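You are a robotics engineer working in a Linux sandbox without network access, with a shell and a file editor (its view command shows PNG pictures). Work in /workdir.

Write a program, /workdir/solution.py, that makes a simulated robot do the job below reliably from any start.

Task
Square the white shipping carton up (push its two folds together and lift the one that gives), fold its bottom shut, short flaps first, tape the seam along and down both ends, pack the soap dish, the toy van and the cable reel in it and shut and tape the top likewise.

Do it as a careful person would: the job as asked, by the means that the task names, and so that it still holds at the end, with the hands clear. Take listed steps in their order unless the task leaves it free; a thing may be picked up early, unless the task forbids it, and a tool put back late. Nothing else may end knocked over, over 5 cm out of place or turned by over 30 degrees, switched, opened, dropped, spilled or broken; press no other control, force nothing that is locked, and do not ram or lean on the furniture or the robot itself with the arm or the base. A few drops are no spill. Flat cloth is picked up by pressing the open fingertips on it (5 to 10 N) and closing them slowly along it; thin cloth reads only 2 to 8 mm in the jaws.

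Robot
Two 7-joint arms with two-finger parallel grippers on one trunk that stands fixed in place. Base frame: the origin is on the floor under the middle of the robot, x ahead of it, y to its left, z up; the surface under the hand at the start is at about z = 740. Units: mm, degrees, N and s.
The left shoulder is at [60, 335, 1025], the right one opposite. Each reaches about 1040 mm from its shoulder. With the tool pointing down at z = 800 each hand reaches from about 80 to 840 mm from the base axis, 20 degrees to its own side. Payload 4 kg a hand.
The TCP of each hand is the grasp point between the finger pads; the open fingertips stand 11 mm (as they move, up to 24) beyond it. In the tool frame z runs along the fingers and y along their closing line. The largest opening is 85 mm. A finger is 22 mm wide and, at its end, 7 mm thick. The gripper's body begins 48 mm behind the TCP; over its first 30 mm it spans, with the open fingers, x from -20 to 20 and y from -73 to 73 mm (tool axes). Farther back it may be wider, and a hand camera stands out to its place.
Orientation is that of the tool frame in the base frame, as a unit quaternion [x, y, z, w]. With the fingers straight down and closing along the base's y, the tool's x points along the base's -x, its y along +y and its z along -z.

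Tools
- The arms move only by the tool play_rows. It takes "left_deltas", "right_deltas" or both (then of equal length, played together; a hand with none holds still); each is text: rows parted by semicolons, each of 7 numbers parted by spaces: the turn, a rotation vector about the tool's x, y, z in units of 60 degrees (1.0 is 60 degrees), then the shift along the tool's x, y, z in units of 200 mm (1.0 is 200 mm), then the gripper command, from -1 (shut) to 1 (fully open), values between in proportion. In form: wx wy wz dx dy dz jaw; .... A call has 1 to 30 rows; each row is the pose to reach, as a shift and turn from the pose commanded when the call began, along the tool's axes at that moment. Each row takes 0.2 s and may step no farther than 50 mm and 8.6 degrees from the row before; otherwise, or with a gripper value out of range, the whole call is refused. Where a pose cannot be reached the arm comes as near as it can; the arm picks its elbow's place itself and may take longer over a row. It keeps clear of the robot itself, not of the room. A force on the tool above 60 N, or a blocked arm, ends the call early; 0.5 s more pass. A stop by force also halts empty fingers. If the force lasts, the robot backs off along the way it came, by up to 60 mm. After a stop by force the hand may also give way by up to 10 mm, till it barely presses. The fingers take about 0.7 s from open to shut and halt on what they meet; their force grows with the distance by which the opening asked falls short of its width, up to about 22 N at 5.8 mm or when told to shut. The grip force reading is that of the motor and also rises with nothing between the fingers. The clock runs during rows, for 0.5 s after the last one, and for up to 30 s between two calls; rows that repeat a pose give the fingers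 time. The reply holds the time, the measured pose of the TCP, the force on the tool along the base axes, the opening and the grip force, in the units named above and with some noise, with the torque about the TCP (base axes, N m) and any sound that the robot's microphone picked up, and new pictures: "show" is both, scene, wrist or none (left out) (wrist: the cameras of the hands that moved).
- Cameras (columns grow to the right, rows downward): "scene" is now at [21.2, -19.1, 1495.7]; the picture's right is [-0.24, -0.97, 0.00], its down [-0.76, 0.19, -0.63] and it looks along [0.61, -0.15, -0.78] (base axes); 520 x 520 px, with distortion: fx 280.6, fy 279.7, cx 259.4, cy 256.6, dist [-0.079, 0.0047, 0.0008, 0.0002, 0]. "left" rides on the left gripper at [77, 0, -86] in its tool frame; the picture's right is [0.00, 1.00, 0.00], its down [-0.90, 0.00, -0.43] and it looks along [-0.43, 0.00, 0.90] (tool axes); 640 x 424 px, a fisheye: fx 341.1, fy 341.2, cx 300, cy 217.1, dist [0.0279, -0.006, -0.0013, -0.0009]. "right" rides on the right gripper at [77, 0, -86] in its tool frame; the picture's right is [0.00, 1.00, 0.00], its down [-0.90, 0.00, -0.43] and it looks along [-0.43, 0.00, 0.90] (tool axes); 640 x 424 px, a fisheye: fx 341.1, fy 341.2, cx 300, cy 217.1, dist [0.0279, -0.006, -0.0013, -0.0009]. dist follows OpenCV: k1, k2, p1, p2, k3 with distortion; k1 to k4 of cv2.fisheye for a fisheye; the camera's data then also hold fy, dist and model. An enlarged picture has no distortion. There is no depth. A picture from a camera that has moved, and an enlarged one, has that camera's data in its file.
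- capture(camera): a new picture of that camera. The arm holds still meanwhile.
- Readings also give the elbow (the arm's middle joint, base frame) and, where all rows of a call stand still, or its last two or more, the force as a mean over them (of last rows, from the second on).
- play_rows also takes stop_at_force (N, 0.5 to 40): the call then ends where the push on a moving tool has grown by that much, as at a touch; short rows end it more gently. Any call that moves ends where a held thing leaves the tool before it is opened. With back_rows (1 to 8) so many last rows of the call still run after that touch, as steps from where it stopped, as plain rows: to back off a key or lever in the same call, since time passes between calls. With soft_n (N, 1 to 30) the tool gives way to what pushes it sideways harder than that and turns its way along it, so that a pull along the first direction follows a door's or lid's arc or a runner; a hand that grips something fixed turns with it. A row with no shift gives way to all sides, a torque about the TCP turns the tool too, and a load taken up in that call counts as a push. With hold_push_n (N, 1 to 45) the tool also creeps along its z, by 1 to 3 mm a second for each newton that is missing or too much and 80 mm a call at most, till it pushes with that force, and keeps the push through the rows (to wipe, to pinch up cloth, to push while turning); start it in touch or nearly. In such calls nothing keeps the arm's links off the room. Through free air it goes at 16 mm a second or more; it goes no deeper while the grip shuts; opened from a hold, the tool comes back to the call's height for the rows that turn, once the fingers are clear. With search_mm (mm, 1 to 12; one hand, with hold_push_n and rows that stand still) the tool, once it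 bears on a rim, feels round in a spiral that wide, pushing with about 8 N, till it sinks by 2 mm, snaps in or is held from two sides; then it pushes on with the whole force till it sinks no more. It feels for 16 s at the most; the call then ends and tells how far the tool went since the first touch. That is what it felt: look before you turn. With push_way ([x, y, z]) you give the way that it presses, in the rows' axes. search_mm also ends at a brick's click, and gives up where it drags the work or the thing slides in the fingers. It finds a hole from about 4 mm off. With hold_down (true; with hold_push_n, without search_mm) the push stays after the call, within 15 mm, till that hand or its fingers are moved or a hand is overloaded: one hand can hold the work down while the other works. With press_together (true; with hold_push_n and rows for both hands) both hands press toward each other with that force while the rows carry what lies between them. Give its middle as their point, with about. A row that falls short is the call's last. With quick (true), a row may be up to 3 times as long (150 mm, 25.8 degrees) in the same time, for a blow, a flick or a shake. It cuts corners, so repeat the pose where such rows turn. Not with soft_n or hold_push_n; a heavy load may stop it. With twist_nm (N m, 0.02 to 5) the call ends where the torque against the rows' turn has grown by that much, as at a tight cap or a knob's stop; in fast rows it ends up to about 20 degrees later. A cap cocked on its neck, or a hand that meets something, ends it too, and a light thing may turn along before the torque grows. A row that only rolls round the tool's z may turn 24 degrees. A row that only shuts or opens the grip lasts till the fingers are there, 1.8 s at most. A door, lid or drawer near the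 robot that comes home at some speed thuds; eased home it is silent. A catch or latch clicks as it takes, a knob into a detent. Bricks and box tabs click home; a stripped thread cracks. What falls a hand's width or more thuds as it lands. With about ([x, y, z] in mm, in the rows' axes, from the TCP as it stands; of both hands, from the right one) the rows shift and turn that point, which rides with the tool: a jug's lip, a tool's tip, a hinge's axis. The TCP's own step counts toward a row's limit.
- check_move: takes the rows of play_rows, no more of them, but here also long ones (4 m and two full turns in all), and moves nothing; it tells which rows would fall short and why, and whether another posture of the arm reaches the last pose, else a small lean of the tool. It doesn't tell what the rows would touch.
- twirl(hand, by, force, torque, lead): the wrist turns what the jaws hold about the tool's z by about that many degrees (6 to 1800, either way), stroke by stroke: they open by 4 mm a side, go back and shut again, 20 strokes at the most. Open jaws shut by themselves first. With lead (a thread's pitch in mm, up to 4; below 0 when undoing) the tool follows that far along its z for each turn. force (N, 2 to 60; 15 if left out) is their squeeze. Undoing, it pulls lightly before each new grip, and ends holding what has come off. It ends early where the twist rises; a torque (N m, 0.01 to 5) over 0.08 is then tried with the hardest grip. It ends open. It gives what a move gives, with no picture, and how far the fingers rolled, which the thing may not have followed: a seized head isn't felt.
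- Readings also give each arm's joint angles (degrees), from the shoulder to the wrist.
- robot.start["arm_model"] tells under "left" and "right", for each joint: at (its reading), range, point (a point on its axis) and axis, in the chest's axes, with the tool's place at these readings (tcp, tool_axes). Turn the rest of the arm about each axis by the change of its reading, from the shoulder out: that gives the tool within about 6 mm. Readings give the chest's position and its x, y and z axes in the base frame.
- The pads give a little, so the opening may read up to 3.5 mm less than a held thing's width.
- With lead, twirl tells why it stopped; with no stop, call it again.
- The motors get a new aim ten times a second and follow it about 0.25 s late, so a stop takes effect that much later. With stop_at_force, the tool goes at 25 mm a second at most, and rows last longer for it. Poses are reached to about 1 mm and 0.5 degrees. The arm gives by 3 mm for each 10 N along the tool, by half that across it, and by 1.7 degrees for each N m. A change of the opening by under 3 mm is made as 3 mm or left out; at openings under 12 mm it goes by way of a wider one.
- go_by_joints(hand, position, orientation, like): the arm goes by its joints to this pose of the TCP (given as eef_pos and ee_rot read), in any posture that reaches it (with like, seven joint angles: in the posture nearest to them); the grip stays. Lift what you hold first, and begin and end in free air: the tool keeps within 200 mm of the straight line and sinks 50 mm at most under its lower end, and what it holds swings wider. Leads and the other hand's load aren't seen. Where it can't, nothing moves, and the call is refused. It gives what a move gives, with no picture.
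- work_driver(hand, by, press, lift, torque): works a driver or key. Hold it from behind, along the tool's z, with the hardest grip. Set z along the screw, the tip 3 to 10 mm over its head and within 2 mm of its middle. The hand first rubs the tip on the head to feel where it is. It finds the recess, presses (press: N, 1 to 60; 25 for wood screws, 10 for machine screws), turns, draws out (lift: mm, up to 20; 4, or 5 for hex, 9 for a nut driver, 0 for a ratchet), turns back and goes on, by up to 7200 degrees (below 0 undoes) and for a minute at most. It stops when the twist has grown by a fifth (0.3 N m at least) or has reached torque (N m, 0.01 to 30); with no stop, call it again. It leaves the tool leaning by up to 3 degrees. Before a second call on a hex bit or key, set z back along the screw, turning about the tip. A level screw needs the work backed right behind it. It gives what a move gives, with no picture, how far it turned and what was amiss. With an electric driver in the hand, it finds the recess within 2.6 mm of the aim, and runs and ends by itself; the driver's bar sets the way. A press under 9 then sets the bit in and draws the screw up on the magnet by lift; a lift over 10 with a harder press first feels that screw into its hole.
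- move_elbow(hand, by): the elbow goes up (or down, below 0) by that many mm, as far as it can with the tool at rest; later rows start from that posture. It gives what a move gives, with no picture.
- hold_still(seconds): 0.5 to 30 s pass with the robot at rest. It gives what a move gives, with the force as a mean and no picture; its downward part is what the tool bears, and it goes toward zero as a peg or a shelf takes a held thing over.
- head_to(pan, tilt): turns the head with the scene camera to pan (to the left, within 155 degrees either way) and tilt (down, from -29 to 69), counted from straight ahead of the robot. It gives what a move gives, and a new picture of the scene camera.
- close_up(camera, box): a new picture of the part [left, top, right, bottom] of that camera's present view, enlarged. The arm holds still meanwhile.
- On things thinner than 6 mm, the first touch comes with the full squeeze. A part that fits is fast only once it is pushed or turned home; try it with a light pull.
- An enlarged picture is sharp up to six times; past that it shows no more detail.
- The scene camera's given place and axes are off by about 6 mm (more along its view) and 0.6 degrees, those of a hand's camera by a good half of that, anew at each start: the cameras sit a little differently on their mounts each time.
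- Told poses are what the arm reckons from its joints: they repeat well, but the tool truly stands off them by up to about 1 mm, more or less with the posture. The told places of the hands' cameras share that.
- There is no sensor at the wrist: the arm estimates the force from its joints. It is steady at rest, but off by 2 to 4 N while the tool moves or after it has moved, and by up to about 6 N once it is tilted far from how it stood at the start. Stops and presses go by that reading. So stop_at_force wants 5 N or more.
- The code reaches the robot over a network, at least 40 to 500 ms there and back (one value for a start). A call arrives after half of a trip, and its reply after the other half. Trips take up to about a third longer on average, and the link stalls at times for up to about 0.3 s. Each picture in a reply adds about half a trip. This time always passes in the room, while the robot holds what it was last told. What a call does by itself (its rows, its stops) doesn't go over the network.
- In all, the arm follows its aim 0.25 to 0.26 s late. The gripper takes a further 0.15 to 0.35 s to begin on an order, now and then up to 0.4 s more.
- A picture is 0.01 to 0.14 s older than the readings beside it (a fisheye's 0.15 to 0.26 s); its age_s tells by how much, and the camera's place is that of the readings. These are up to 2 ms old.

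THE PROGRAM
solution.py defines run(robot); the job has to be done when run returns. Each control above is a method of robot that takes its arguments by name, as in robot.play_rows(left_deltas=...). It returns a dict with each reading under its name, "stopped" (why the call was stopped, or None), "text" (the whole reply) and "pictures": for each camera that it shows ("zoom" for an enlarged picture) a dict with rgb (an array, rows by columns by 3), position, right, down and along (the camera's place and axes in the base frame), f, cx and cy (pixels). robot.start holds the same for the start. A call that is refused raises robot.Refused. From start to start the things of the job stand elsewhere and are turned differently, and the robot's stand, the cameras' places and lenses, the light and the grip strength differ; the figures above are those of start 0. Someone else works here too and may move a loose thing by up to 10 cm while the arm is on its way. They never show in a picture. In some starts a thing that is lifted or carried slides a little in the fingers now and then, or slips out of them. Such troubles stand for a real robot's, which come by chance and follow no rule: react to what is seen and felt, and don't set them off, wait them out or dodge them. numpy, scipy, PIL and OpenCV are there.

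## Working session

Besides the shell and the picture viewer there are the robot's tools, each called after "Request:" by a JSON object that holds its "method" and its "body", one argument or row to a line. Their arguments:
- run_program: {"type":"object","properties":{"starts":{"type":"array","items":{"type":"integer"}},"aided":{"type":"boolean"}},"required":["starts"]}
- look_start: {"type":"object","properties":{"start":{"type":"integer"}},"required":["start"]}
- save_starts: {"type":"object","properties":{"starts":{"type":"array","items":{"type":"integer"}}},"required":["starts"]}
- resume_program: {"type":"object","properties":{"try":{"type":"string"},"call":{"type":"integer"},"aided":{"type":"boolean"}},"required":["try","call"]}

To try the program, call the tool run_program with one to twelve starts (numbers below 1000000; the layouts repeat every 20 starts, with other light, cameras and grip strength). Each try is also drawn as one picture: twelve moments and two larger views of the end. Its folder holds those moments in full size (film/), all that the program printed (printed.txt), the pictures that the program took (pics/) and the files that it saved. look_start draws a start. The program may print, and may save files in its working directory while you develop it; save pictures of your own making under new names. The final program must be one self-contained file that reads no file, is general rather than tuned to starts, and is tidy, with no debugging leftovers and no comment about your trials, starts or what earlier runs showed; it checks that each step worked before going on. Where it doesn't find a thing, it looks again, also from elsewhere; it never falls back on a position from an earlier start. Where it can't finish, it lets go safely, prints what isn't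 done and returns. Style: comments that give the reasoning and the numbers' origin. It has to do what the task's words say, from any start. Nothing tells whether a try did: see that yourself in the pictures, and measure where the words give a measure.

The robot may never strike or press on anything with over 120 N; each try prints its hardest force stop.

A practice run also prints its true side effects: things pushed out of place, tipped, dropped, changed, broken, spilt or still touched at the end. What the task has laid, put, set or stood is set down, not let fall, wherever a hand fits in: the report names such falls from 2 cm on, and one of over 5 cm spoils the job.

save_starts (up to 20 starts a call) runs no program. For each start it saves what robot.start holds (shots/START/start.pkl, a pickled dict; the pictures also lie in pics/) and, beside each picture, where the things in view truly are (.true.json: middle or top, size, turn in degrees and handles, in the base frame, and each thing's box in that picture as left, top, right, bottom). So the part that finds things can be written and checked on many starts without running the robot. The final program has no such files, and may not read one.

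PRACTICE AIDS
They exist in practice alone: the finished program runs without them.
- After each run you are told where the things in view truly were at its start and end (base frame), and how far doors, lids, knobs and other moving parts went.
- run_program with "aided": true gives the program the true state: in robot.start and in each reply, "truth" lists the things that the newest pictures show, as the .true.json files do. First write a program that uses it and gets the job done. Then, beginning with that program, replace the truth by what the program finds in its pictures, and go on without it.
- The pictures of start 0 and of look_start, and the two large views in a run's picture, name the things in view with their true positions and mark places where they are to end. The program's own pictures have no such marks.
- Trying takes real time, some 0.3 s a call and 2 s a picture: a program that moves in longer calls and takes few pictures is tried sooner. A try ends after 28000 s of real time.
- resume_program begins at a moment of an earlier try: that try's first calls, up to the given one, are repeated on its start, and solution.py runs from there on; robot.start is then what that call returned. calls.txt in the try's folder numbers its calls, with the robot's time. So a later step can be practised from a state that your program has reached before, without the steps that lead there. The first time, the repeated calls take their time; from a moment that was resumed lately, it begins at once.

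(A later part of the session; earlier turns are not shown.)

```bash
cd /workdir; ls; wc -l src/*.py
```

```text
__pycache__
dev
pics
runs
shots
solution.py
src
start0
   71 src/a_geom.py
   89 src/b_things.py
  153 src/c_vision.py
  186 src/d_motion.py
   58 src/e_scene.py
  270 src/f_carton.py
  139 src/g_tape.py
   69 src/h_pack.py
   65 src/i_job.py
 1100 total
```

```bash
cd /workdir; cat src/a_geom.py src/b_things.py src/d_motion.py
```

```text
"""Square up a flat carton, shut and tape its bottom, pack it, shut and tape its top.

Units are mm, degrees, N and s, in the base frame. A thing's place on the table is
(x, y, heading). The carton is headed along its seams, toward the left hand's end.
"""
import re
from collections import namedtuple

import cv2
import numpy as np
from scipy.spatial.transform import Rotation

X, Y, Z = np.eye(3)
HANDS = ("left", "right")
TABLE = 740.0       # nominal height; where a millimetre counts it is felt for


class Trouble(Exception):
    """A step did not work."""


class Slipped(Trouble):
    """What a hand held has left its fingers."""


# ---------------------------------------------------------------- geometry

def vec(*parts):
    return np.array(parts, float)


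def unit(v):
    return v / np.linalg.norm(v, axis=-1, keepdims=True)


def cos_sin(degrees):
    return np.cos(np.radians(degrees)), np.sin(np.radians(degrees))


def wrap(degrees, period=360):
    return (degrees + period / 2) % period - period / 2


def heading(degrees):
    return vec(*cos_sin(degrees), 0)


def heading_of(v):
    return np.degrees(np.arctan2(v[1], v[0]))


def turn_by(rotation_vector):
    return Rotation.from_rotvec(np.radians(rotation_vector)).as_matrix()


def turn_of(matrix):
    return np.degrees(Rotation.from_matrix(matrix).as_rotvec())


def tool_axes(z, x):
    """Tool frame with the fingers along z and the camera's side toward x."""
    z = unit(z)
    x = unit(x - z * (x @ z))
    return np.column_stack([x, np.cross(z, x), z])


def table_frame(place):
    """Origin on the table, the heading, and the direction to its left."""
    return vec(place[0], place[1], TABLE), heading(place[2]), heading(place[2] + 90)


# ---------------------------------------------------------------- the things

def block(xs, ys, zs):
    return np.array([(x, y, z) for x in xs for y in ys for z in zs], float)


def drum(x, y, radius, zs):
    return np.array([vec(x, y, z) + radius * heading(a) for a in range(0, 360, 30) for z in zs])


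class Thing:
    """A coloured shape: convex solids in a frame that stands on the table."""

    spacing = 14        # between the outline's probes
    enough = 0.45       # share of the outline that has to lie on an edge

    def __init__(self, name, colour, shape, turns=range(-24, 25, 6)):
        self.name, self.colour, self.shape = name, colour, shape
        self.turns = turns      # headings to try, counted from the expected one

    def solids(self, place):
        origin, along, across = table_frame(place)
        return [origin + solid @ [along, across, Z] for solid in self.shape]


# The carton measures 200 x 140 x 100, in 4 mm card, with 70 mm flaps. From its centre:
END, SIDE = 102.0, 72.0                 # the middle of an end wall and of a long wall
CARD = 1.5                              # from there to the card's face
SHORT_HINGE, LONG_HINGE = 47.5, 51.5    # the creases of the short and of the long flaps
FLAP = 70.0
SHUT, OPEN = LONG_HINGE + 2, LONG_HINGE + FLAP      # a shut end, the rim of an open one


class Tube(Thing):
    """The carton before it is stood up: it lies on a long wall, with its flaps out.

    Its place is that of this wall, headed along it toward the left fold. The place's
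    fourth number is the angle in that fold: 2 when flat, 90 when square.
    """

    spacing = 25
    centre = SIDE + CARD    # height of its centre, once it is square

    def __init__(self):
        super().__init__("carton", "white", None)

    def solids(self, place):
        c, s = cos_sin(place[3])
        rise = vec(-2 * SIDE * c, 0, 2 * SIDE * s)
        wall = block((-100, END), (-OPEN, OPEN), (1, 4))
        self.shape = [np.vstack([wall, wall + rise])]
        return super().solids(place)


class Box(Thing):
    """The standing carton: the height of its centre, and how far the short and the
    long flaps of its upper end are folded in (0 is upright, 90 shut)."""

    spacing = 20

    def __init__(self, centre, short, long):
        self.centre, self.short, self.long = centre, short, long
        shape = [block((-END - CARD, END + CARD), (-SIDE - CARD, SIDE + CARD),
                       (0, centre + LONG_HINGE))]
        for out, span, half, hinge, angle in ((X, Y * SIDE, END, SHORT_HINGE, short),
                                              (Y, X * END, SIDE, LONG_HINGE, long)):
            c, s = cos_sin(angle)
            shape += [np.array([side * out * (half - r * s) + end * span + Z * (centre + hinge + r * c)
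                                for r in (0, FLAP) for end in (-1, 1)])
                      for side in (-1, 1) if angle < 90]
        super().__init__("carton", "white", shape)


# The gun lies on its side. Its frame is at the middle of its bounding box, 29 mm up,
# with x from the handle to the roller. Its handle and the roll's hub are blue.
GUN_HALF = 29
GUN = Thing("tape gun", "blue", [block((-153, -26), (-27, -7), (17, 41)),
                                 drum(38, 9.5, 37, (52, 54))], range(-42, 43, 7))

# The goods lie on a board, and are headed along their length.
BOARD = 9
DISH = Thing("soap dish", "teal", [block((-44, 44), (-26, 26), (BOARD + 2, BOARD + 22))],
             range(0, 180, 15))
VAN = Thing("toy van", "red", [np.vstack([block((-38, 38), (-16, 16), (BOARD + 6, BOARD + 22)),
                                          block((-30, 30), (-16, 16), (BOARD + 36,))])],
            range(0, 180, 15))
REEL = Thing("cable reel", "yellow", [drum(0, 0, 24.5, (BOARD, BOARD + 30))], (0,))


# ---------------------------------------------------------------- motion

Pose = namedtuple("Pose", "position axes opening")      # of a hand's TCP

SHOULDER = {"left": vec(60, 335, 1025), "right": vec(60, -335, 1025)}
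HIGH = TABLE + 310      # here the fingers clear the open carton (243) and the leaflet (265)
PAD = 11                # half a finger's width
ROW_TIME, ROW_TURN, ROWS = 0.2, 8.3, 30     # the limits of play_rows, less a margin


def fingertip(opening):
    """How far the fingertips stand beyond the TCP. They swing on links of 57 mm."""
    return np.sqrt(57 ** 2 - max(opening / 2 - 6.3, 0) ** 2) - 33


def tips_at(point, axes, opening=0, edge=0):
    """The pose with the fingertips at a point: their middle, or with edge = +1 or -1
    their edge on the camera's side or on the other."""
    return Pose(point - axes @ vec(edge * PAD, 0, fingertip(opening)), axes, opening)


def leaning(toward, tilt, camera):
    """Tool axes: fingers down, the wrist leaning one way, the camera on a given side."""
    c, s = cos_sin(tilt)
    return tool_axes(-Z * c - toward * s, camera)


def moved(pose, by):
    return pose._replace(position=pose.position + by)


def all_moved(poses, by):
    return {hand: moved(pose, by) for hand, pose in poses.items()}


def camera_side(hand, point, wanted):
    """The heading next to the wanted one that a hand's camera can take at a point.
    The last joint meets its stops where the camera faces the arm's own shoulder."""
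    off = wrap(wanted - heading_of(SHOULDER[hand] - point))
    return wanted + np.copysign(max(0, 35 - abs(off)), off)


def between(start, end, speed, roll=0):
    """A function from 0..1 to the poses on the way, and the rows that the way needs.
    Of the two ways to roll the hand about its fingers it takes the one nearer to roll."""
    _, _, z, w = Rotation.from_matrix(start.axes.T @ end.axes).as_quat()
    roll += wrap(np.degrees(2 * np.arctan2(z, w)) - roll)
    swing = turn_of(start.axes.T @ end.axes @ turn_by(-roll * Z))
    shift = end.position - start.position
    rows = max(np.linalg.norm(shift) / (speed * ROW_TIME),
               np.hypot(np.linalg.norm(swing), roll) / ROW_TURN)

    def pose_at(t):
        axes = start.axes @ turn_by(t * swing) @ turn_by(t * roll * Z)
        return Pose(start.position + t * shift, axes, end.opening)

    return pose_at, max(1, int(np.ceil(rows - 1e-3)))


class Hands:
    """Moves the hands from pose to pose, and keeps the robot's latest readings."""

    def __init__(self, robot):
        self.robot, self.readings = robot, dict(robot.start)
        self.aim = {hand: self.pose(hand) for hand in HANDS}    # as last commanded
        self.laden = set()      # the hands that hold something in their jaws
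        self.heard = ""

    def call(self, control, **arguments):
        try:
            reply = getattr(self.robot, control)(**arguments)
        except self.robot.Refused as refusal:
            raise Trouble(f"{control} was refused: {refusal}") from refusal
        self.readings.update(reply)
        self.heard += "".join(re.findall(r"heard:(.*)", reply["text"]))
        return reply

    def read(self, hand, name):
        return np.array(self.readings[f"{hand}_{name}"], float)

    def pose(self, hand):
        axes = Rotation.from_quat(self.read(hand, "ee_rot")).as_matrix()
        return Pose(self.read(hand, "eef_pos"), axes, float(self.read(hand, "grip_width")))

    def held_back(self, hand):
        """How far the hand stands off its aim. The arm is a spring of about 1.6 N/mm."""
        return self.read(hand, "eef_pos") - self.aim[hand].position

    def resync(self, hand):
        self.aim[hand] = self.pose(hand)._replace(opening=self.aim[hand].opening)

    def wait(self, seconds):
        self.call("hold_still", seconds=seconds)

    def look(self, *cameras):
        self.wait(0.5)      # a picture is up to 0.26 s older than its camera's place
        return [View(self.call("capture", camera=name)["pictures"][name]) for name in cameras]

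    def rows_through(self, stations):
        used = [hand for hand in HANDS if any(hand in s for s in stations if isinstance(s, dict))]
        rows, speed = [{hand: self.aim[hand] for hand in used}], 200
        for station in stations:
            if isinstance(station, dict):
                ways = {hand: between(pose, station.get(hand, pose), speed)
                        for hand, pose in rows[-1].items()}
                count = max(needed for _, needed in ways.values())
                rows += [{hand: pose_at((k + 1) / count) for hand, (pose_at, _) in ways.items()}
                         for k in range(count)]
            else:
                speed = station
        return rows[1:]

    def deltas(self, hand, rows):
        start = self.aim[hand]
        return ";".join(" ".join(f"{value:.5f}" for value in (
            *turn_of(start.axes.T @ row[hand].axes) / 60,
            *(row[hand].position - start.position) @ start.axes / 200,
            np.clip(row[hand].opening / 42.5 - 1, -1, 1))) for row in rows)

    def go(self, *stations, **options):
        """Moves through stations, each a dict of poses by hand. A number among them sets
        the speed in mm/s from there on. Returns whether stop_at_force ended the move."""
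        rows = self.rows_through(stations)
        while rows:
            batch = rows[:ROWS]
            deltas = {f"{hand}_deltas": self.deltas(hand, batch) for hand in batch[0]}
            reply = self.call("play_rows", **deltas, **options)
            self.aim.update(batch[-1])
            stop = reply["stopped"] or "".join(re.findall(r".*out of reach.*", reply["text"]))
            if not stop:
                rows = rows[ROWS:]
                continue
            for hand in batch[0]:
                self.resync(hand)
            if "as much as was asked" in stop:
                return True
            if "left the tool" not in stop:
                raise Trouble(stop)
            if any(f"{hand} hand" in stop for hand in self.laden):
                raise Slipped(stop)
            # Half-open fingers that stop pressing on card are taken for a lost grip.
            rows = self.rows_through(rows[int(re.search(r"row (\d+)", stop)[1]) - 1:])
        return False

    def grip(self, hand, opening):
        """Opens or shuts a hand, and returns the opening that it came to."""
        self.go({hand: self.aim[hand]._replace(opening=opening)})
        self.wait(0.5)
        return self.pose(hand).opening

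    def roll_needed(self, hand, goal):
        """The roll to a pose that doesn't take the camera past the last joint's stops."""
        def rolled(pose, elbow):
            x, y, _ = (elbow - pose.position) @ pose.axes
            return -heading_of((x, y)) % 360

        usual_elbow = SHOULDER[hand] * vec(2, 1.1, 1.3)     # above it, a little out
        return rolled(goal, usual_elbow) - rolled(self.aim[hand], self.read(hand, "elbow"))

    def travel(self, goals, height=HIGH):
        """Takes the hands up to a safe height, across, and down to their goals."""
        def lifted(pose):
            return moved(pose, Z * max(0, height - pose.position[2]))

        up = {hand: lifted(self.aim[hand]) for hand in goals}
        ways = {hand: between(up[hand], lifted(goal), 235, self.roll_needed(hand, goal))
                for hand, goal in goals.items()}
        count = max(needed for _, needed in ways.values())
        across = [{hand: pose_at((k + 1) / count) for hand, (pose_at, _) in ways.items()}
                  for k in range(count)]
        self.go(240, up, *across, goals)
        # After a stop the robot's own aim isn't quite known. In free air it shows.
        for hand in goals:
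            askew = np.linalg.norm(turn_of(self.pose(hand).axes.T @ self.aim[hand].axes))
            if hand not in self.laden and (np.linalg.norm(self.held_back(hand)) > 2 or askew > 1):
                self.wait(0.5)
                self.resync(hand)
                self.go({hand: goals[hand]})

    def park(self, *hands):
        """Out of the head camera's way, and out of each other's."""
        spots = {"left": vec(400, 430, 1100), "right": vec(400, -330, 1100)}
        self.travel({hand: Pose(spots[hand], tool_axes(-Z, X), self.aim[hand].opening)
                     for hand in hands})
```

```bash
cd /workdir; cat src/c_vision.py src/e_scene.py src/f_carton.py
```

```text
# ---------------------------------------------------------------- vision
# Every thing is found the same way: the outline that its shape would have in a picture
# is slid over a map of the thing's colour, coarsely at first, then edge by edge.

def ramp(value, low, high):
    return np.clip((value - low) / (high - low), 0, 1)


class View:
    """A picture, its camera, and maps of how well each pixel matches each colour."""

    def __init__(self, picture):
        self.camera = picture
        self.eye = np.asarray(picture["position"], float)
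        self.axes = np.array([picture[k] for k in ("right", "down", "along")], float)
        rgb = cv2.GaussianBlur(np.asarray(picture["rgb"], np.float32), (0, 0), 0.7)
        red, green, blue = np.log(rgb + 8).transpose(2, 0, 1)
        # Log ratios don't change with shading. The wooden table, the warmest of the
        # large surfaces, serves as the reference for each camera's cast and gain.
        rg, gb, light = red - green, green - blue, rgb.max(axis=2)
        warmth = gb + rg / 2
        wood = light > 0.55 * np.percentile(light, 90)
        likely = wood & (gb > 0.1) & (gb < 0.65) & (rg > -0.05) & (rg < 0.35)
        wood = likely if likely.sum() > 500 else wood
        wood = wood & (abs(warmth - np.percentile(warmth[wood], 75)) < 0.08)
        rg, gb = rg - np.median(rg[wood]), gb - np.median(gb[wood])
        warmth, light = gb + rg / 2, light / np.median(light[wood])
        # Each colour's limits lie about midway between it and its nearest neighbour.
        self.maps = {
            "wood": (abs(warmth) < 0.17) & (light > 0.4),
            "white": ramp(-warmth, 0.08, 0.23) * ramp(light, 0.4, 0.55) * ramp(rg, -0.45, -0.3),
            "blue": ramp(-rg - gb, 0.55, 0.85) * ramp(-gb, 0.36, 0.46),
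            "teal": ramp(-rg, 0.35, 0.65) * ramp(abs(gb + 0.27), 0.24, 0.15),
            "red": ramp(rg, 0.4, 0.75) * ramp(gb, 0.2, 0.05),
            "yellow": ramp(gb, 0.12, 0.4) * ramp(rg, 0.2, 0.1) * ramp(rg, -0.35, -0.22),
            "orange": ramp(gb, 0.08, 0.25) * ramp(rg, 0.05, 0.14),
        }

    def pixels(self, points):
        """Where points show in the picture, by OpenCV's two lens models."""
        camera, k = self.camera, self.camera["dist"]
        x, y, z = np.moveaxis((points - self.eye) @ self.axes.T, -1, 0)
        if camera.get("model") == "fisheye":
            radius = np.hypot(x, y) + 1e-9
            t = np.arctan2(radius, z)
            t2 = t * t
            scale = t * (1 + t2 * (k[0] + t2 * (k[1] + t2 * (k[2] + t2 * k[3])))) / radius
            a, b = x * scale, y * scale
        else:
            a, b = x / np.maximum(z, 1), y / np.maximum(z, 1)
            r2 = np.minimum(a * a + b * b, 3)
            gain = 1 + r2 * (k[0] + r2 * (k[1] + r2 * k[4]))
            a, b = (a * gain + 2 * k[2] * a * b + k[3] * (r2 + 2 * a * a),
                    b * gain + k[2] * (r2 + 2 * b * b) + 2 * k[3] * a * b)
        return camera["cx"] + camera["f"] * a, camera["cy"] + camera["fy"] * b

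    def sample(self, colour, points):
        """The colour's map at a 2-D array of points; NaN outside the picture."""
        columns, rows = self.pixels(points)
        return cv2.remap(self.maps[colour].astype(np.float32), columns.astype(np.float32),
                         rows.astype(np.float32), cv2.INTER_LINEAR, borderValue=np.nan)


def outline(view, solids, spacing):
    """Points on the outline of some convex solids, as the view sees them.

    Returns the points, their outward directions, and the weights that make the points
    out of the solids' corners (so that they can follow a change of the shape).
    """
    corners = np.vstack(solids)
    sight = tool_axes(corners.mean(axis=0) - view.eye, view.axes[0])

    def flatten(points):
        seen = (points - view.eye) @ sight
        return (1000 * seen[:, :2] / np.maximum(seen[:, 2:], 1)).astype(np.float32)

    flat, first, hulls, weights, edges = flatten(corners), 0, [], [], []
    for solid in solids:
        ring = first + cv2.convexHull(flat[first:first + len(solid)], returnPoints=False)[:, 0]
        first += len(solid)
        hulls.append(flat[ring])
        for i, j in zip(ring, np.roll(ring, -1)):
            count = max(1, round(np.linalg.norm(corners[j] - corners[i]) / spacing))
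            for t in (np.arange(count) + 0.5) / count:
                weights.append(np.zeros(len(corners)))
                weights[-1][[i, j]] = 1 - t, t
                edges.append(corners[j] - corners[i])
    weights = np.array(weights)
    points = weights @ corners
    outward = unit(np.cross(edges, points - view.eye))
    free = np.array([all(cv2.pointPolygonTest(hull, tuple(map(float, p)), False) < 0
                         for hull in hulls) for p in flatten(points + 5 * outward)])
    return points[free], outward[free], weights[free]


def search(views, thing, guess, reach):
    """The place within reach of a guess at which the outline best parts the thing's
    colour from its surroundings. Probes 7 mm to either side bridge the 10 mm grid."""
    steps = np.arange(-reach, reach + 1, 10.0)
    shifts = np.array([(x, y, 0) for x in steps for y in steps])
    best, found = -1, guess
    for turn in thing.turns:
        place = np.array(guess, float)
        place[2] += turn
        score = np.zeros(len(shifts))
        for view in views:
            points, outward, _ = outline(view, thing.solids(place), thing.spacing)
            inner, outer = (view.sample(thing.colour, shifts[:, None] + points + side * outward)
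                            for side in (-7, 7))
            score += np.nan_to_num(inner - outer).mean(axis=1)
        if score.max() > best:
            best, found = score.max(), place
            found[:2] += shifts[score.argmax(), :2]
    return found


def refine(views, thing, place):
    """Least-squares fit of the outline to the edges next to it.

    Returns the place, and the share of the outline in view that lies on an edge.
    """
    place = np.array(place, float)
    for window in (14, 10, 7, 7):
        offsets = np.arange(-window - 2, window + 3.0)
        corners = np.vstack(thing.solids(place))
        moves = [np.vstack(thing.solids(place + d)) - corners for d in np.eye(len(place))]
        slopes, errors, in_view = [], [], 0
        for view in views:
            points, outward, weights = outline(view, thing.solids(place), thing.spacing / 2)
            profile = view.sample(thing.colour,
                                  points[:, None] + offsets[:, None] * outward[:, None])
            seen = ~np.isnan(profile).any(axis=1)
            fall = np.nan_to_num(profile[:, :-4] - profile[:, 4:])
            peak = np.maximum(fall - 0.8 * fall.max(axis=1, keepdims=True), 0) + 1e-9
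            edge = seen & (fall.max(axis=1) > 0.35)
            errors.append((peak @ offsets[2:-2] / peak.sum(axis=1))[edge])
            slopes.append(np.stack([(weights @ m * outward).sum(axis=1) for m in moves], 1)[edge])
            in_view += seen.sum()
        slopes, errors = np.vstack(slopes), np.concatenate(errors)
        change = np.zeros(len(place))
        for _ in range(5):      # stray edges lose their weight; what no edge shows stays put
            trusted = slopes.T / (1 + ((errors - slopes @ change) / 4) ** 2)
            change = np.linalg.solve(trusted @ slopes + 0.3 * np.eye(len(place)), trusted @ errors)
        place += change
    return place, (abs(errors - slopes @ change) < 5).sum() / max(in_view, 20)


def locate(views, thing, guess, reach):
    """The thing's place within reach of a guess, or None if the views don't show it."""
    place, share = refine(views, thing, search(views, thing, guess, reach))
    return place if share > thing.enough else None


# ---------------------------------------------------------------- keeping track of things

class Scene:
    """Finds things, and checks before each grasp that they are still where they were."""

    def __init__(self, hands):
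        self.hands = hands

    def overview(self, pan=5):
        self.hands.park(*(hand for hand in HANDS if hand not in self.hands.laden))
        self.hands.call("head_to", pan=pan, tilt=58)
        return self.hands.look("scene")

    def find(self, thing, guess, reach=280):
        """Looks with the head: ahead, to either side, and then together with the hands."""
        for pan in (5, 30, -25):
            place = locate(self.overview(pan), thing, guess, reach)
            if place is not None:
                return place
        hand = "left" if guess[1] > 0 else "right"
        if hand not in self.hands.laden:
            above = vec(np.clip(guess[0], 380, 560), guess[1], TABLE + 380)
            self.hands.travel({hand: Pose(above, tool_axes(-Z, X), 85)})
            place = locate(self.hands.look(hand), thing, guess, reach)
        if place is None:
            raise Trouble(f"the {thing.name} is not to be seen")
        return place

    def approach(self, thing, place, stance):
        """Brings hands to stance(place), and returns the place that their cameras show.
        If the thing has been moved meanwhile, the hands follow it."""
        for _ in range(5):
            poses = stance(place)
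            self.hands.travel(poses)
            seen = locate(self.hands.look(*poses), thing, place, 120)
            if seen is not None and np.linalg.norm(seen[:2] - place[:2]) < 25:
                return seen
            place = self.find(thing, place, 150) if seen is None else seen
        raise Trouble(f"the {thing.name} does not stay in one place")


def clutter(view, flat_place, points):
    """Which points of the table are taken by anything but the flat carton."""
    origin, along, across = table_frame(flat_place)
    on_carton = ((abs((points - origin) @ along + SIDE) < END + SIDE + 12)
                 & (abs((points - origin) @ across) < OPEN + 12))
    return ~on_carton & ~(view.sample("wood", points) > 0.5)


def free_spot(view, flat_place, wanted, xs, ys, room):
    """Of the spots at xs and ys, the one next to the wanted one that has bare table
    round it. Room is (to the front, to the back, to either side)."""
    spots = block(xs, ys, (TABLE,))
    patch = block(range(-room[0], room[1] + 1, 10), range(-room[2], room[2] + 1, 10), (0,))
    taken = clutter(view, flat_place, spots[:, None] + patch).mean(axis=1)
    return spots[np.argmin(3000 * taken + np.linalg.norm(spots[:, :2] - wanted, axis=1)), :2]


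# ---------------------------------------------------------------- the carton

class Carton:
    """Squares, moves, turns and folds the carton, and knows its shape and its place."""

    def __init__(self, hands, scene):
        self.hands, self.scene = hands, scene
        self.shape, self.place = Tube(), None

    def frame(self, place=None):
        """The centre, the way to the left hand's end, and the way to the near long wall."""
        origin, along, across = table_frame(self.place if place is None else place)
        return origin + Z * self.shape.centre, along, across

    def approach(self, stance):
        """A place that the hands have set is truer than a picture, unless that is far off."""
        seen = self.scene.approach(self.shape, self.place, stance)
        if np.linalg.norm(seen[:2] - self.place[:2]) > 7 or abs(seen[2] - self.place[2]) > 4:
            self.place = seen

    # ------------------------------------------------------------ squaring

    def fold_poses(self, place, offset, angle, squeeze, left_tilt=9, slide=0, floor=(0, 0)):
        """Shut fingers with a pad's corner in the groove of each fold.

        The groove is 3.3 mm above the table. The left fold stays there while the right
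        one swings about the far edge of the lower wall. The squeeze is the overtravel of
        each hand along the diagonal; slide moves the whole carton to the right.
        """
        origin, along, across = table_frame(place)
        origin = origin + across * offset - along * slide
        c, s = cos_sin(angle)
        left = origin + along * 100 + Z * 3.3
        right = origin - along * (100 + 140 * c) + Z * (3.3 + 140 * s)
        # A leaning pad stands on its outer corner, which lifts the inner one.
        lift = max(0, 2 * PAD * cos_sin(left_tilt)[1] - 3)
        return {"left": tips_at(left - along * squeeze + Z * (lift + floor[0]),
                                leaning(along, left_tilt, along), edge=-1),
                "right": tips_at(right + unit(left - right) * squeeze + Z * floor[1],
                                 leaning(-along, 20, -along), edge=-1)}

    def feel_table(self, poses):
        """How much higher than in these poses each hand finds the table."""
        hands = self.hands
        hands.go(all_moved(poses, 14 * Z))
        hands.go(all_moved(poses, -12 * Z), stop_at_force=6)
        hands.go(15, all_moved({hand: hands.aim[hand] for hand in HANDS}, -4 * Z))
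        floor = [hands.pose(hand).position[2] - poses[hand].position[2] + 0.3 for hand in HANDS]
        if abs(floor[0] - floor[1]) > 3.5 or min(hands.held_back(hand)[2] for hand in HANDS) < 1:
            raise Trouble("the fingers did not come down on bare table")
        return floor

    def open_up(self, offset):
        """Pushes the folds together and lifts the right one till the walls are upright."""
        hands = self.hands
        self.place = self.scene.approach(self.shape, self.place, lambda place: all_moved(
            self.fold_poses(place, offset, max(place[3], 2), -14), 130 * Z))
        flat = self.place[3] < 12
        start = 2 if flat else min(self.place[3], 85)

        def at(*arguments):
            return self.fold_poses(self.place, offset, *arguments, floor=floor)

        floor = (0, 0)
        if flat:
            floor = self.feel_table(at(2, -14))
        hands.go(100, at(start, -14), 25, at(start, 0))
        # 20 mm of overtravel is about 30 N, which the first degrees need. Later 3 N do.
        for angles in ((2, 4, 8, 14, 22, 30), range(35, 91, 5)):
            hands.go(18 if angles[0] < 30 else 40, *(
                at(angle, np.interp(angle, (2, 8, 14, 22, 30, 35), (20, 21, 14, 8, 5, 3)),
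                   np.interp(angle, (30, 90), (9, 21)), np.interp(angle, (30, 90), (0, 70)))
                for angle in angles if angle >= start or angle == angles[-1] > start))
        # With 3 mm of overtravel downward the right hand holds the walls up alone.
        upright = at(90, 2, 21, 70)
        hands.go(10, {"left": upright["left"], "right": moved(upright["right"], -3 * Z)})
        self.place = np.append(self.place[:2] - 70 * heading(self.place[2])[:2], (self.place[2], 90))
        _, along, _ = self.frame()
        clear = moved(upright["left"], 25 * along + 8 * Z)
        hands.go({"left": clear}, {"left": moved(clear, 20 * along + 170 * Z)},
                 {"left": self.on_back_wall(90, 30)}, 100, {"left": self.on_back_wall(90, 4)},
                 12, {"left": self.on_back_wall(90, -7)},
                 75, {"right": moved(upright["right"], 60 * unit(140 * Z - 200 * along))})

    def on_back_wall(self, angle, gap):
        """Half-open left fingers on the upper wall, 25 mm from the fold that was lifted."""
        origin, along, _ = table_frame(self.place)
        c, s = cos_sin(angle)
        point = origin - along * (55 + 140 * c) + Z * (6.5 + 140 * s + gap)
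        return tips_at(point, leaning(along, 15, along), 50, edge=1)

    def overfold(self, start, end, dwell):
        """Drags the upper wall on to an angle, lets the creases creep, and eases it back."""
        def at(angle, gaps):
            return {"left": self.on_back_wall(angle, np.interp(angle, (100, 125), gaps))}

        self.hands.go(40, *(at(angle, (-7, -3)) for angle in np.linspace(start, end, 12)))
        self.hands.wait(dwell)
        self.hands.go(40, *(at(angle, (2, -1)) for angle in np.linspace(end, 90, 10)),
                      150, {"left": self.on_back_wall(90, 60)})

    def square(self, offset):
        """The creases spring back by 50 degrees. Held at their limit of 135 for some
        seconds, they come to rest at 90."""
        for dwell in (10, 20, 30, 30):
            angle = self.place[3]
            if angle < 65:
                self.open_up(offset)
                self.overfold(90, 135, dwell)
            elif angle < 90:
                self.hands.travel({"left": self.on_back_wall(angle, 25)})
                self.hands.go(25, {"left": self.on_back_wall(angle, -7)})
                self.overfold(angle, 135, dwell)
            self.place = self.scene.find(self.shape, self.place, 100)
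            if 85 < self.place[3] < 98:
                return
        raise Trouble(f"the walls stand at {self.place[3]:.0f} degrees")

    # ------------------------------------------------------------ moving and turning

    def pinch_poses(self, place, gap):
        """Shut fingertips on the two end walls, above the centre of gravity."""
        centre, along, _ = self.frame(place)
        return {hand: tips_at(centre + side * along * (END + CARD + gap) + 25 * Z,
                              leaning(side * along, 18, along), edge=-side)
                for hand, side in zip(HANDS, (1, -1))}

    def squeeze(self, poses_at, gap):
        """Closes both hands on the end walls, and checks that the carton is between them."""
        self.hands.go(120, poses_at(12), 25, poses_at(gap))
        left, right = (self.hands.held_back(hand) for hand in HANDS)
        if not 3 < (left - right) @ self.frame()[1] < 22:
            raise Trouble("the hands did not meet the carton's end walls")

    def shift(self, goal):
        """Lifts the carton just off the table between two fingertips, and sets it elsewhere."""
        self.approach(lambda place: all_moved(self.pinch_poses(place, 25), 130 * Z))
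        start, goal = self.place[:3], np.array(goal, float)
        self.hands.go({hand: pose for hand, pose in self.pinch_poses(start, 20).items()})
        self.squeeze(lambda gap: self.pinch_poses(start, gap), -5)      # about 8 N
        way = [all_moved(self.pinch_poses(place, -5), 12 * Z) for place in np.linspace(start, goal, 9)]
        self.hands.go(30, way[0], 70, *way[1:], 25, all_moved(way[-1], -13 * Z),
                      40, self.pinch_poses(goal, 12), 200, all_moved(self.pinch_poses(goal, 25), 60 * Z))
        self.place = np.append(goal, self.place[3:])

    def clamp_poses(self, place, height, roll, gap):
        """Half-open fingers on the end walls, leaning out by 50 degrees, and rolled about
        the carton's length. Their two tips make the carton follow the roll."""
        origin, along, _ = table_frame(place)
        up = turn_by(roll * along) @ Z
        point = origin + Z * height + up * 28       # keeps the hands off the table
        return {hand: tips_at(point + side * along * (END + CARD + gap),
                              tool_axes(-side * along - 0.84 * up, up), 40, edge=1)
                for hand, side in zip(HANDS, (1, -1))}

    def quarter_turn(self, before, after, rolls):
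        """Turns the carton about its length, from one centre height to another.

        The wrists reach from a roll of -38 degrees (toward the robot) to +52.
        """
        def at(height, roll, gap):
            return self.clamp_poses(self.place, height, roll, gap)

        self.hands.go(at(before, rolls[0], 25))
        self.squeeze(lambda gap: at(before, rolls[0], gap), -6)         # about 9 N
        # The carton's corners swing on a circle; the centre stays so high that they clear.
        steps = np.linspace(0, 90, 13)
        way = [at(before * cos_sin(a)[0] + after * cos_sin(a)[1] + 10, roll, -6)
               for a, roll in zip(steps, np.linspace(*rolls, len(steps)))]
        self.hands.go(40, way[0], 100, *way[1:], 25, at(after - 3, rolls[1], -6),
                      40, at(after, rolls[1], 25))

    def turn(self, heights, rolls, shape):
        """Makes a quarter turn from each centre height to the next."""
        self.approach(lambda place: all_moved(self.clamp_poses(place, heights[0], 0, 40), 110 * Z))
        for before, after in zip(heights, heights[1:]):
            self.hands.go(*(self.clamp_poses(self.place, before + 30, roll, 30)
                            for roll in (10, rolls[0])))
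            self.quarter_turn(before, after, rolls)
        self.hands.go(self.clamp_poses(self.place, heights[-1] + 60, 10, 45))
        self.shape, self.place = shape, self.place[:3]

    # ------------------------------------------------------------ flaps

    def flap_poses(self, place, short, angle, gap=0):
        """A shut fingertip on the outer face of each short or long flap. The two push
        against each other, so the light carton stays where it is."""
        centre, along, across = self.frame(place)
        if short:       # upright toward the end, to dip into the carton
            way, half, hinge, tilt = along, END, SHORT_HINGE, np.interp(angle, (60, 120), (15, 0))
        else:           # leaning toward the end, when the fingertips come close together
            way, half, hinge, tilt = across, SIDE, LONG_HINGE, np.interp(angle, (0, 60), (10, 25))
        c, s = cos_sin(angle)
        poses = {}
        for hand, out in zip(HANDS, (way, -way)):
            point, normal = centre + out * (half - 49 * s) + Z * (hinge + 49 * c), out * c + Z * s
            camera = camera_side(hand, centre + out * half, heading_of(out))
            axes = leaning(out, tilt, heading(camera))
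            stand_off = CARD + gap + abs(normal @ axes[:, :2]) @ (PAD, 7)
            poses[hand] = tips_at(point + normal * stand_off, axes)
        return poses

    def push_on_flaps(self):
        return max(np.linalg.norm(self.hands.read(hand, "force")) for hand in HANDS)

    def fold_short_flaps(self, dwell=10):
        """They spring back by 55 degrees, and have to rest flat for the long ones to
        pass over them. So they are folded far into the carton, and held there."""
        def at(angle, gap=0):
            return self.flap_poses(self.place, True, angle, gap)

        self.approach(lambda place: all_moved(self.flap_poses(place, True, 0, 30), 90 * Z))
        self.hands.go(at(0, 25), 100, *(at(angle) for angle in np.linspace(0, 152, 20)))
        self.hands.wait(dwell)
        self.hands.go(100, *(at(angle) for angle in np.linspace(152, 80, 9)), 200, at(80, 60))
        self.shape = Box(self.shape.centre, 90, self.shape.long)

    def fold_long_flaps(self):
        """Folds them flat for a while. They rise to about 50 degrees again, which is low
        enough for one hand to press both down."""
        def at(angle, gap=0, place=None):
            return self.flap_poses(self.place if place is None else place, False, angle, gap)

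        self.approach(lambda place: all_moved(at(0, 70, place), 90 * Z))
        # From outside and below the tips, so that flaps which lean outward are caught too.
        self.hands.go(all_moved(at(0, 70), -22 * Z), 120, all_moved(at(0, 5), -15 * Z),
                      *(at(angle) for angle in (0, 7, 14, 21)))
        for angle in (26, 32):
            self.hands.go(60, at(angle))
            if self.push_on_flaps() > 18:       # free flaps take 7 N
                self.hands.go(at(0, 25))
                return False
        self.hands.go(100, *(at(angle) for angle in np.linspace(37.5, 90, 8)), 10, at(90, -4))
        self.hands.wait(10)
        self.hands.go(100, *(at(angle) for angle in np.linspace(90, 37.5, 8)), 200, at(37.5, 40))
        self.shape = Box(self.shape.centre, 90, 50)
        return True

    def shut_long_flaps(self):
        """Where they run against the short flaps' edges, those are folded in once more."""
        for dwell in (20, 30):
            if self.fold_long_flaps():
                return
            self.fold_short_flaps(dwell)
        if not self.fold_long_flaps():
            raise Trouble("the long flaps do not pass over the short ones")

    def spread_long_flaps(self):
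        """Bends them outward, because the hand with its camera is wider than the carton.
        Both cameras face the robot, away from what stands behind."""
        def at(angle, gap=0, place=None):
            centre, _, across = self.frame(place)
            c, s = cos_sin(angle)
            poses = {}
            for hand, out, tilt in zip(HANDS, (across, -across), (25, 15)):
                axes, normal = leaning(out, tilt, across), Z * s - out * c
                point = centre + out * (SIDE + 55 * s) + Z * (LONG_HINGE + 55 * c)
                stand_off = CARD + gap + PAD * abs(normal @ axes[:, 0])
                poses[hand] = tips_at(point + normal * stand_off, axes)
            return poses

        self.approach(lambda place: all_moved(at(0, 0, place), 110 * Z))
        self.hands.go(all_moved(at(0, 12), 30 * Z), 80, at(0, 12),
                      *(at(angle) for angle in np.linspace(0, 80, 11)))
        self.hands.wait(2)
        self.hands.go(100, *(at(angle) for angle in np.linspace(80, 24, 8)),
                      200, all_moved(at(24), 60 * Z))
        self.shape = Box(self.shape.centre, 0, -42)
```

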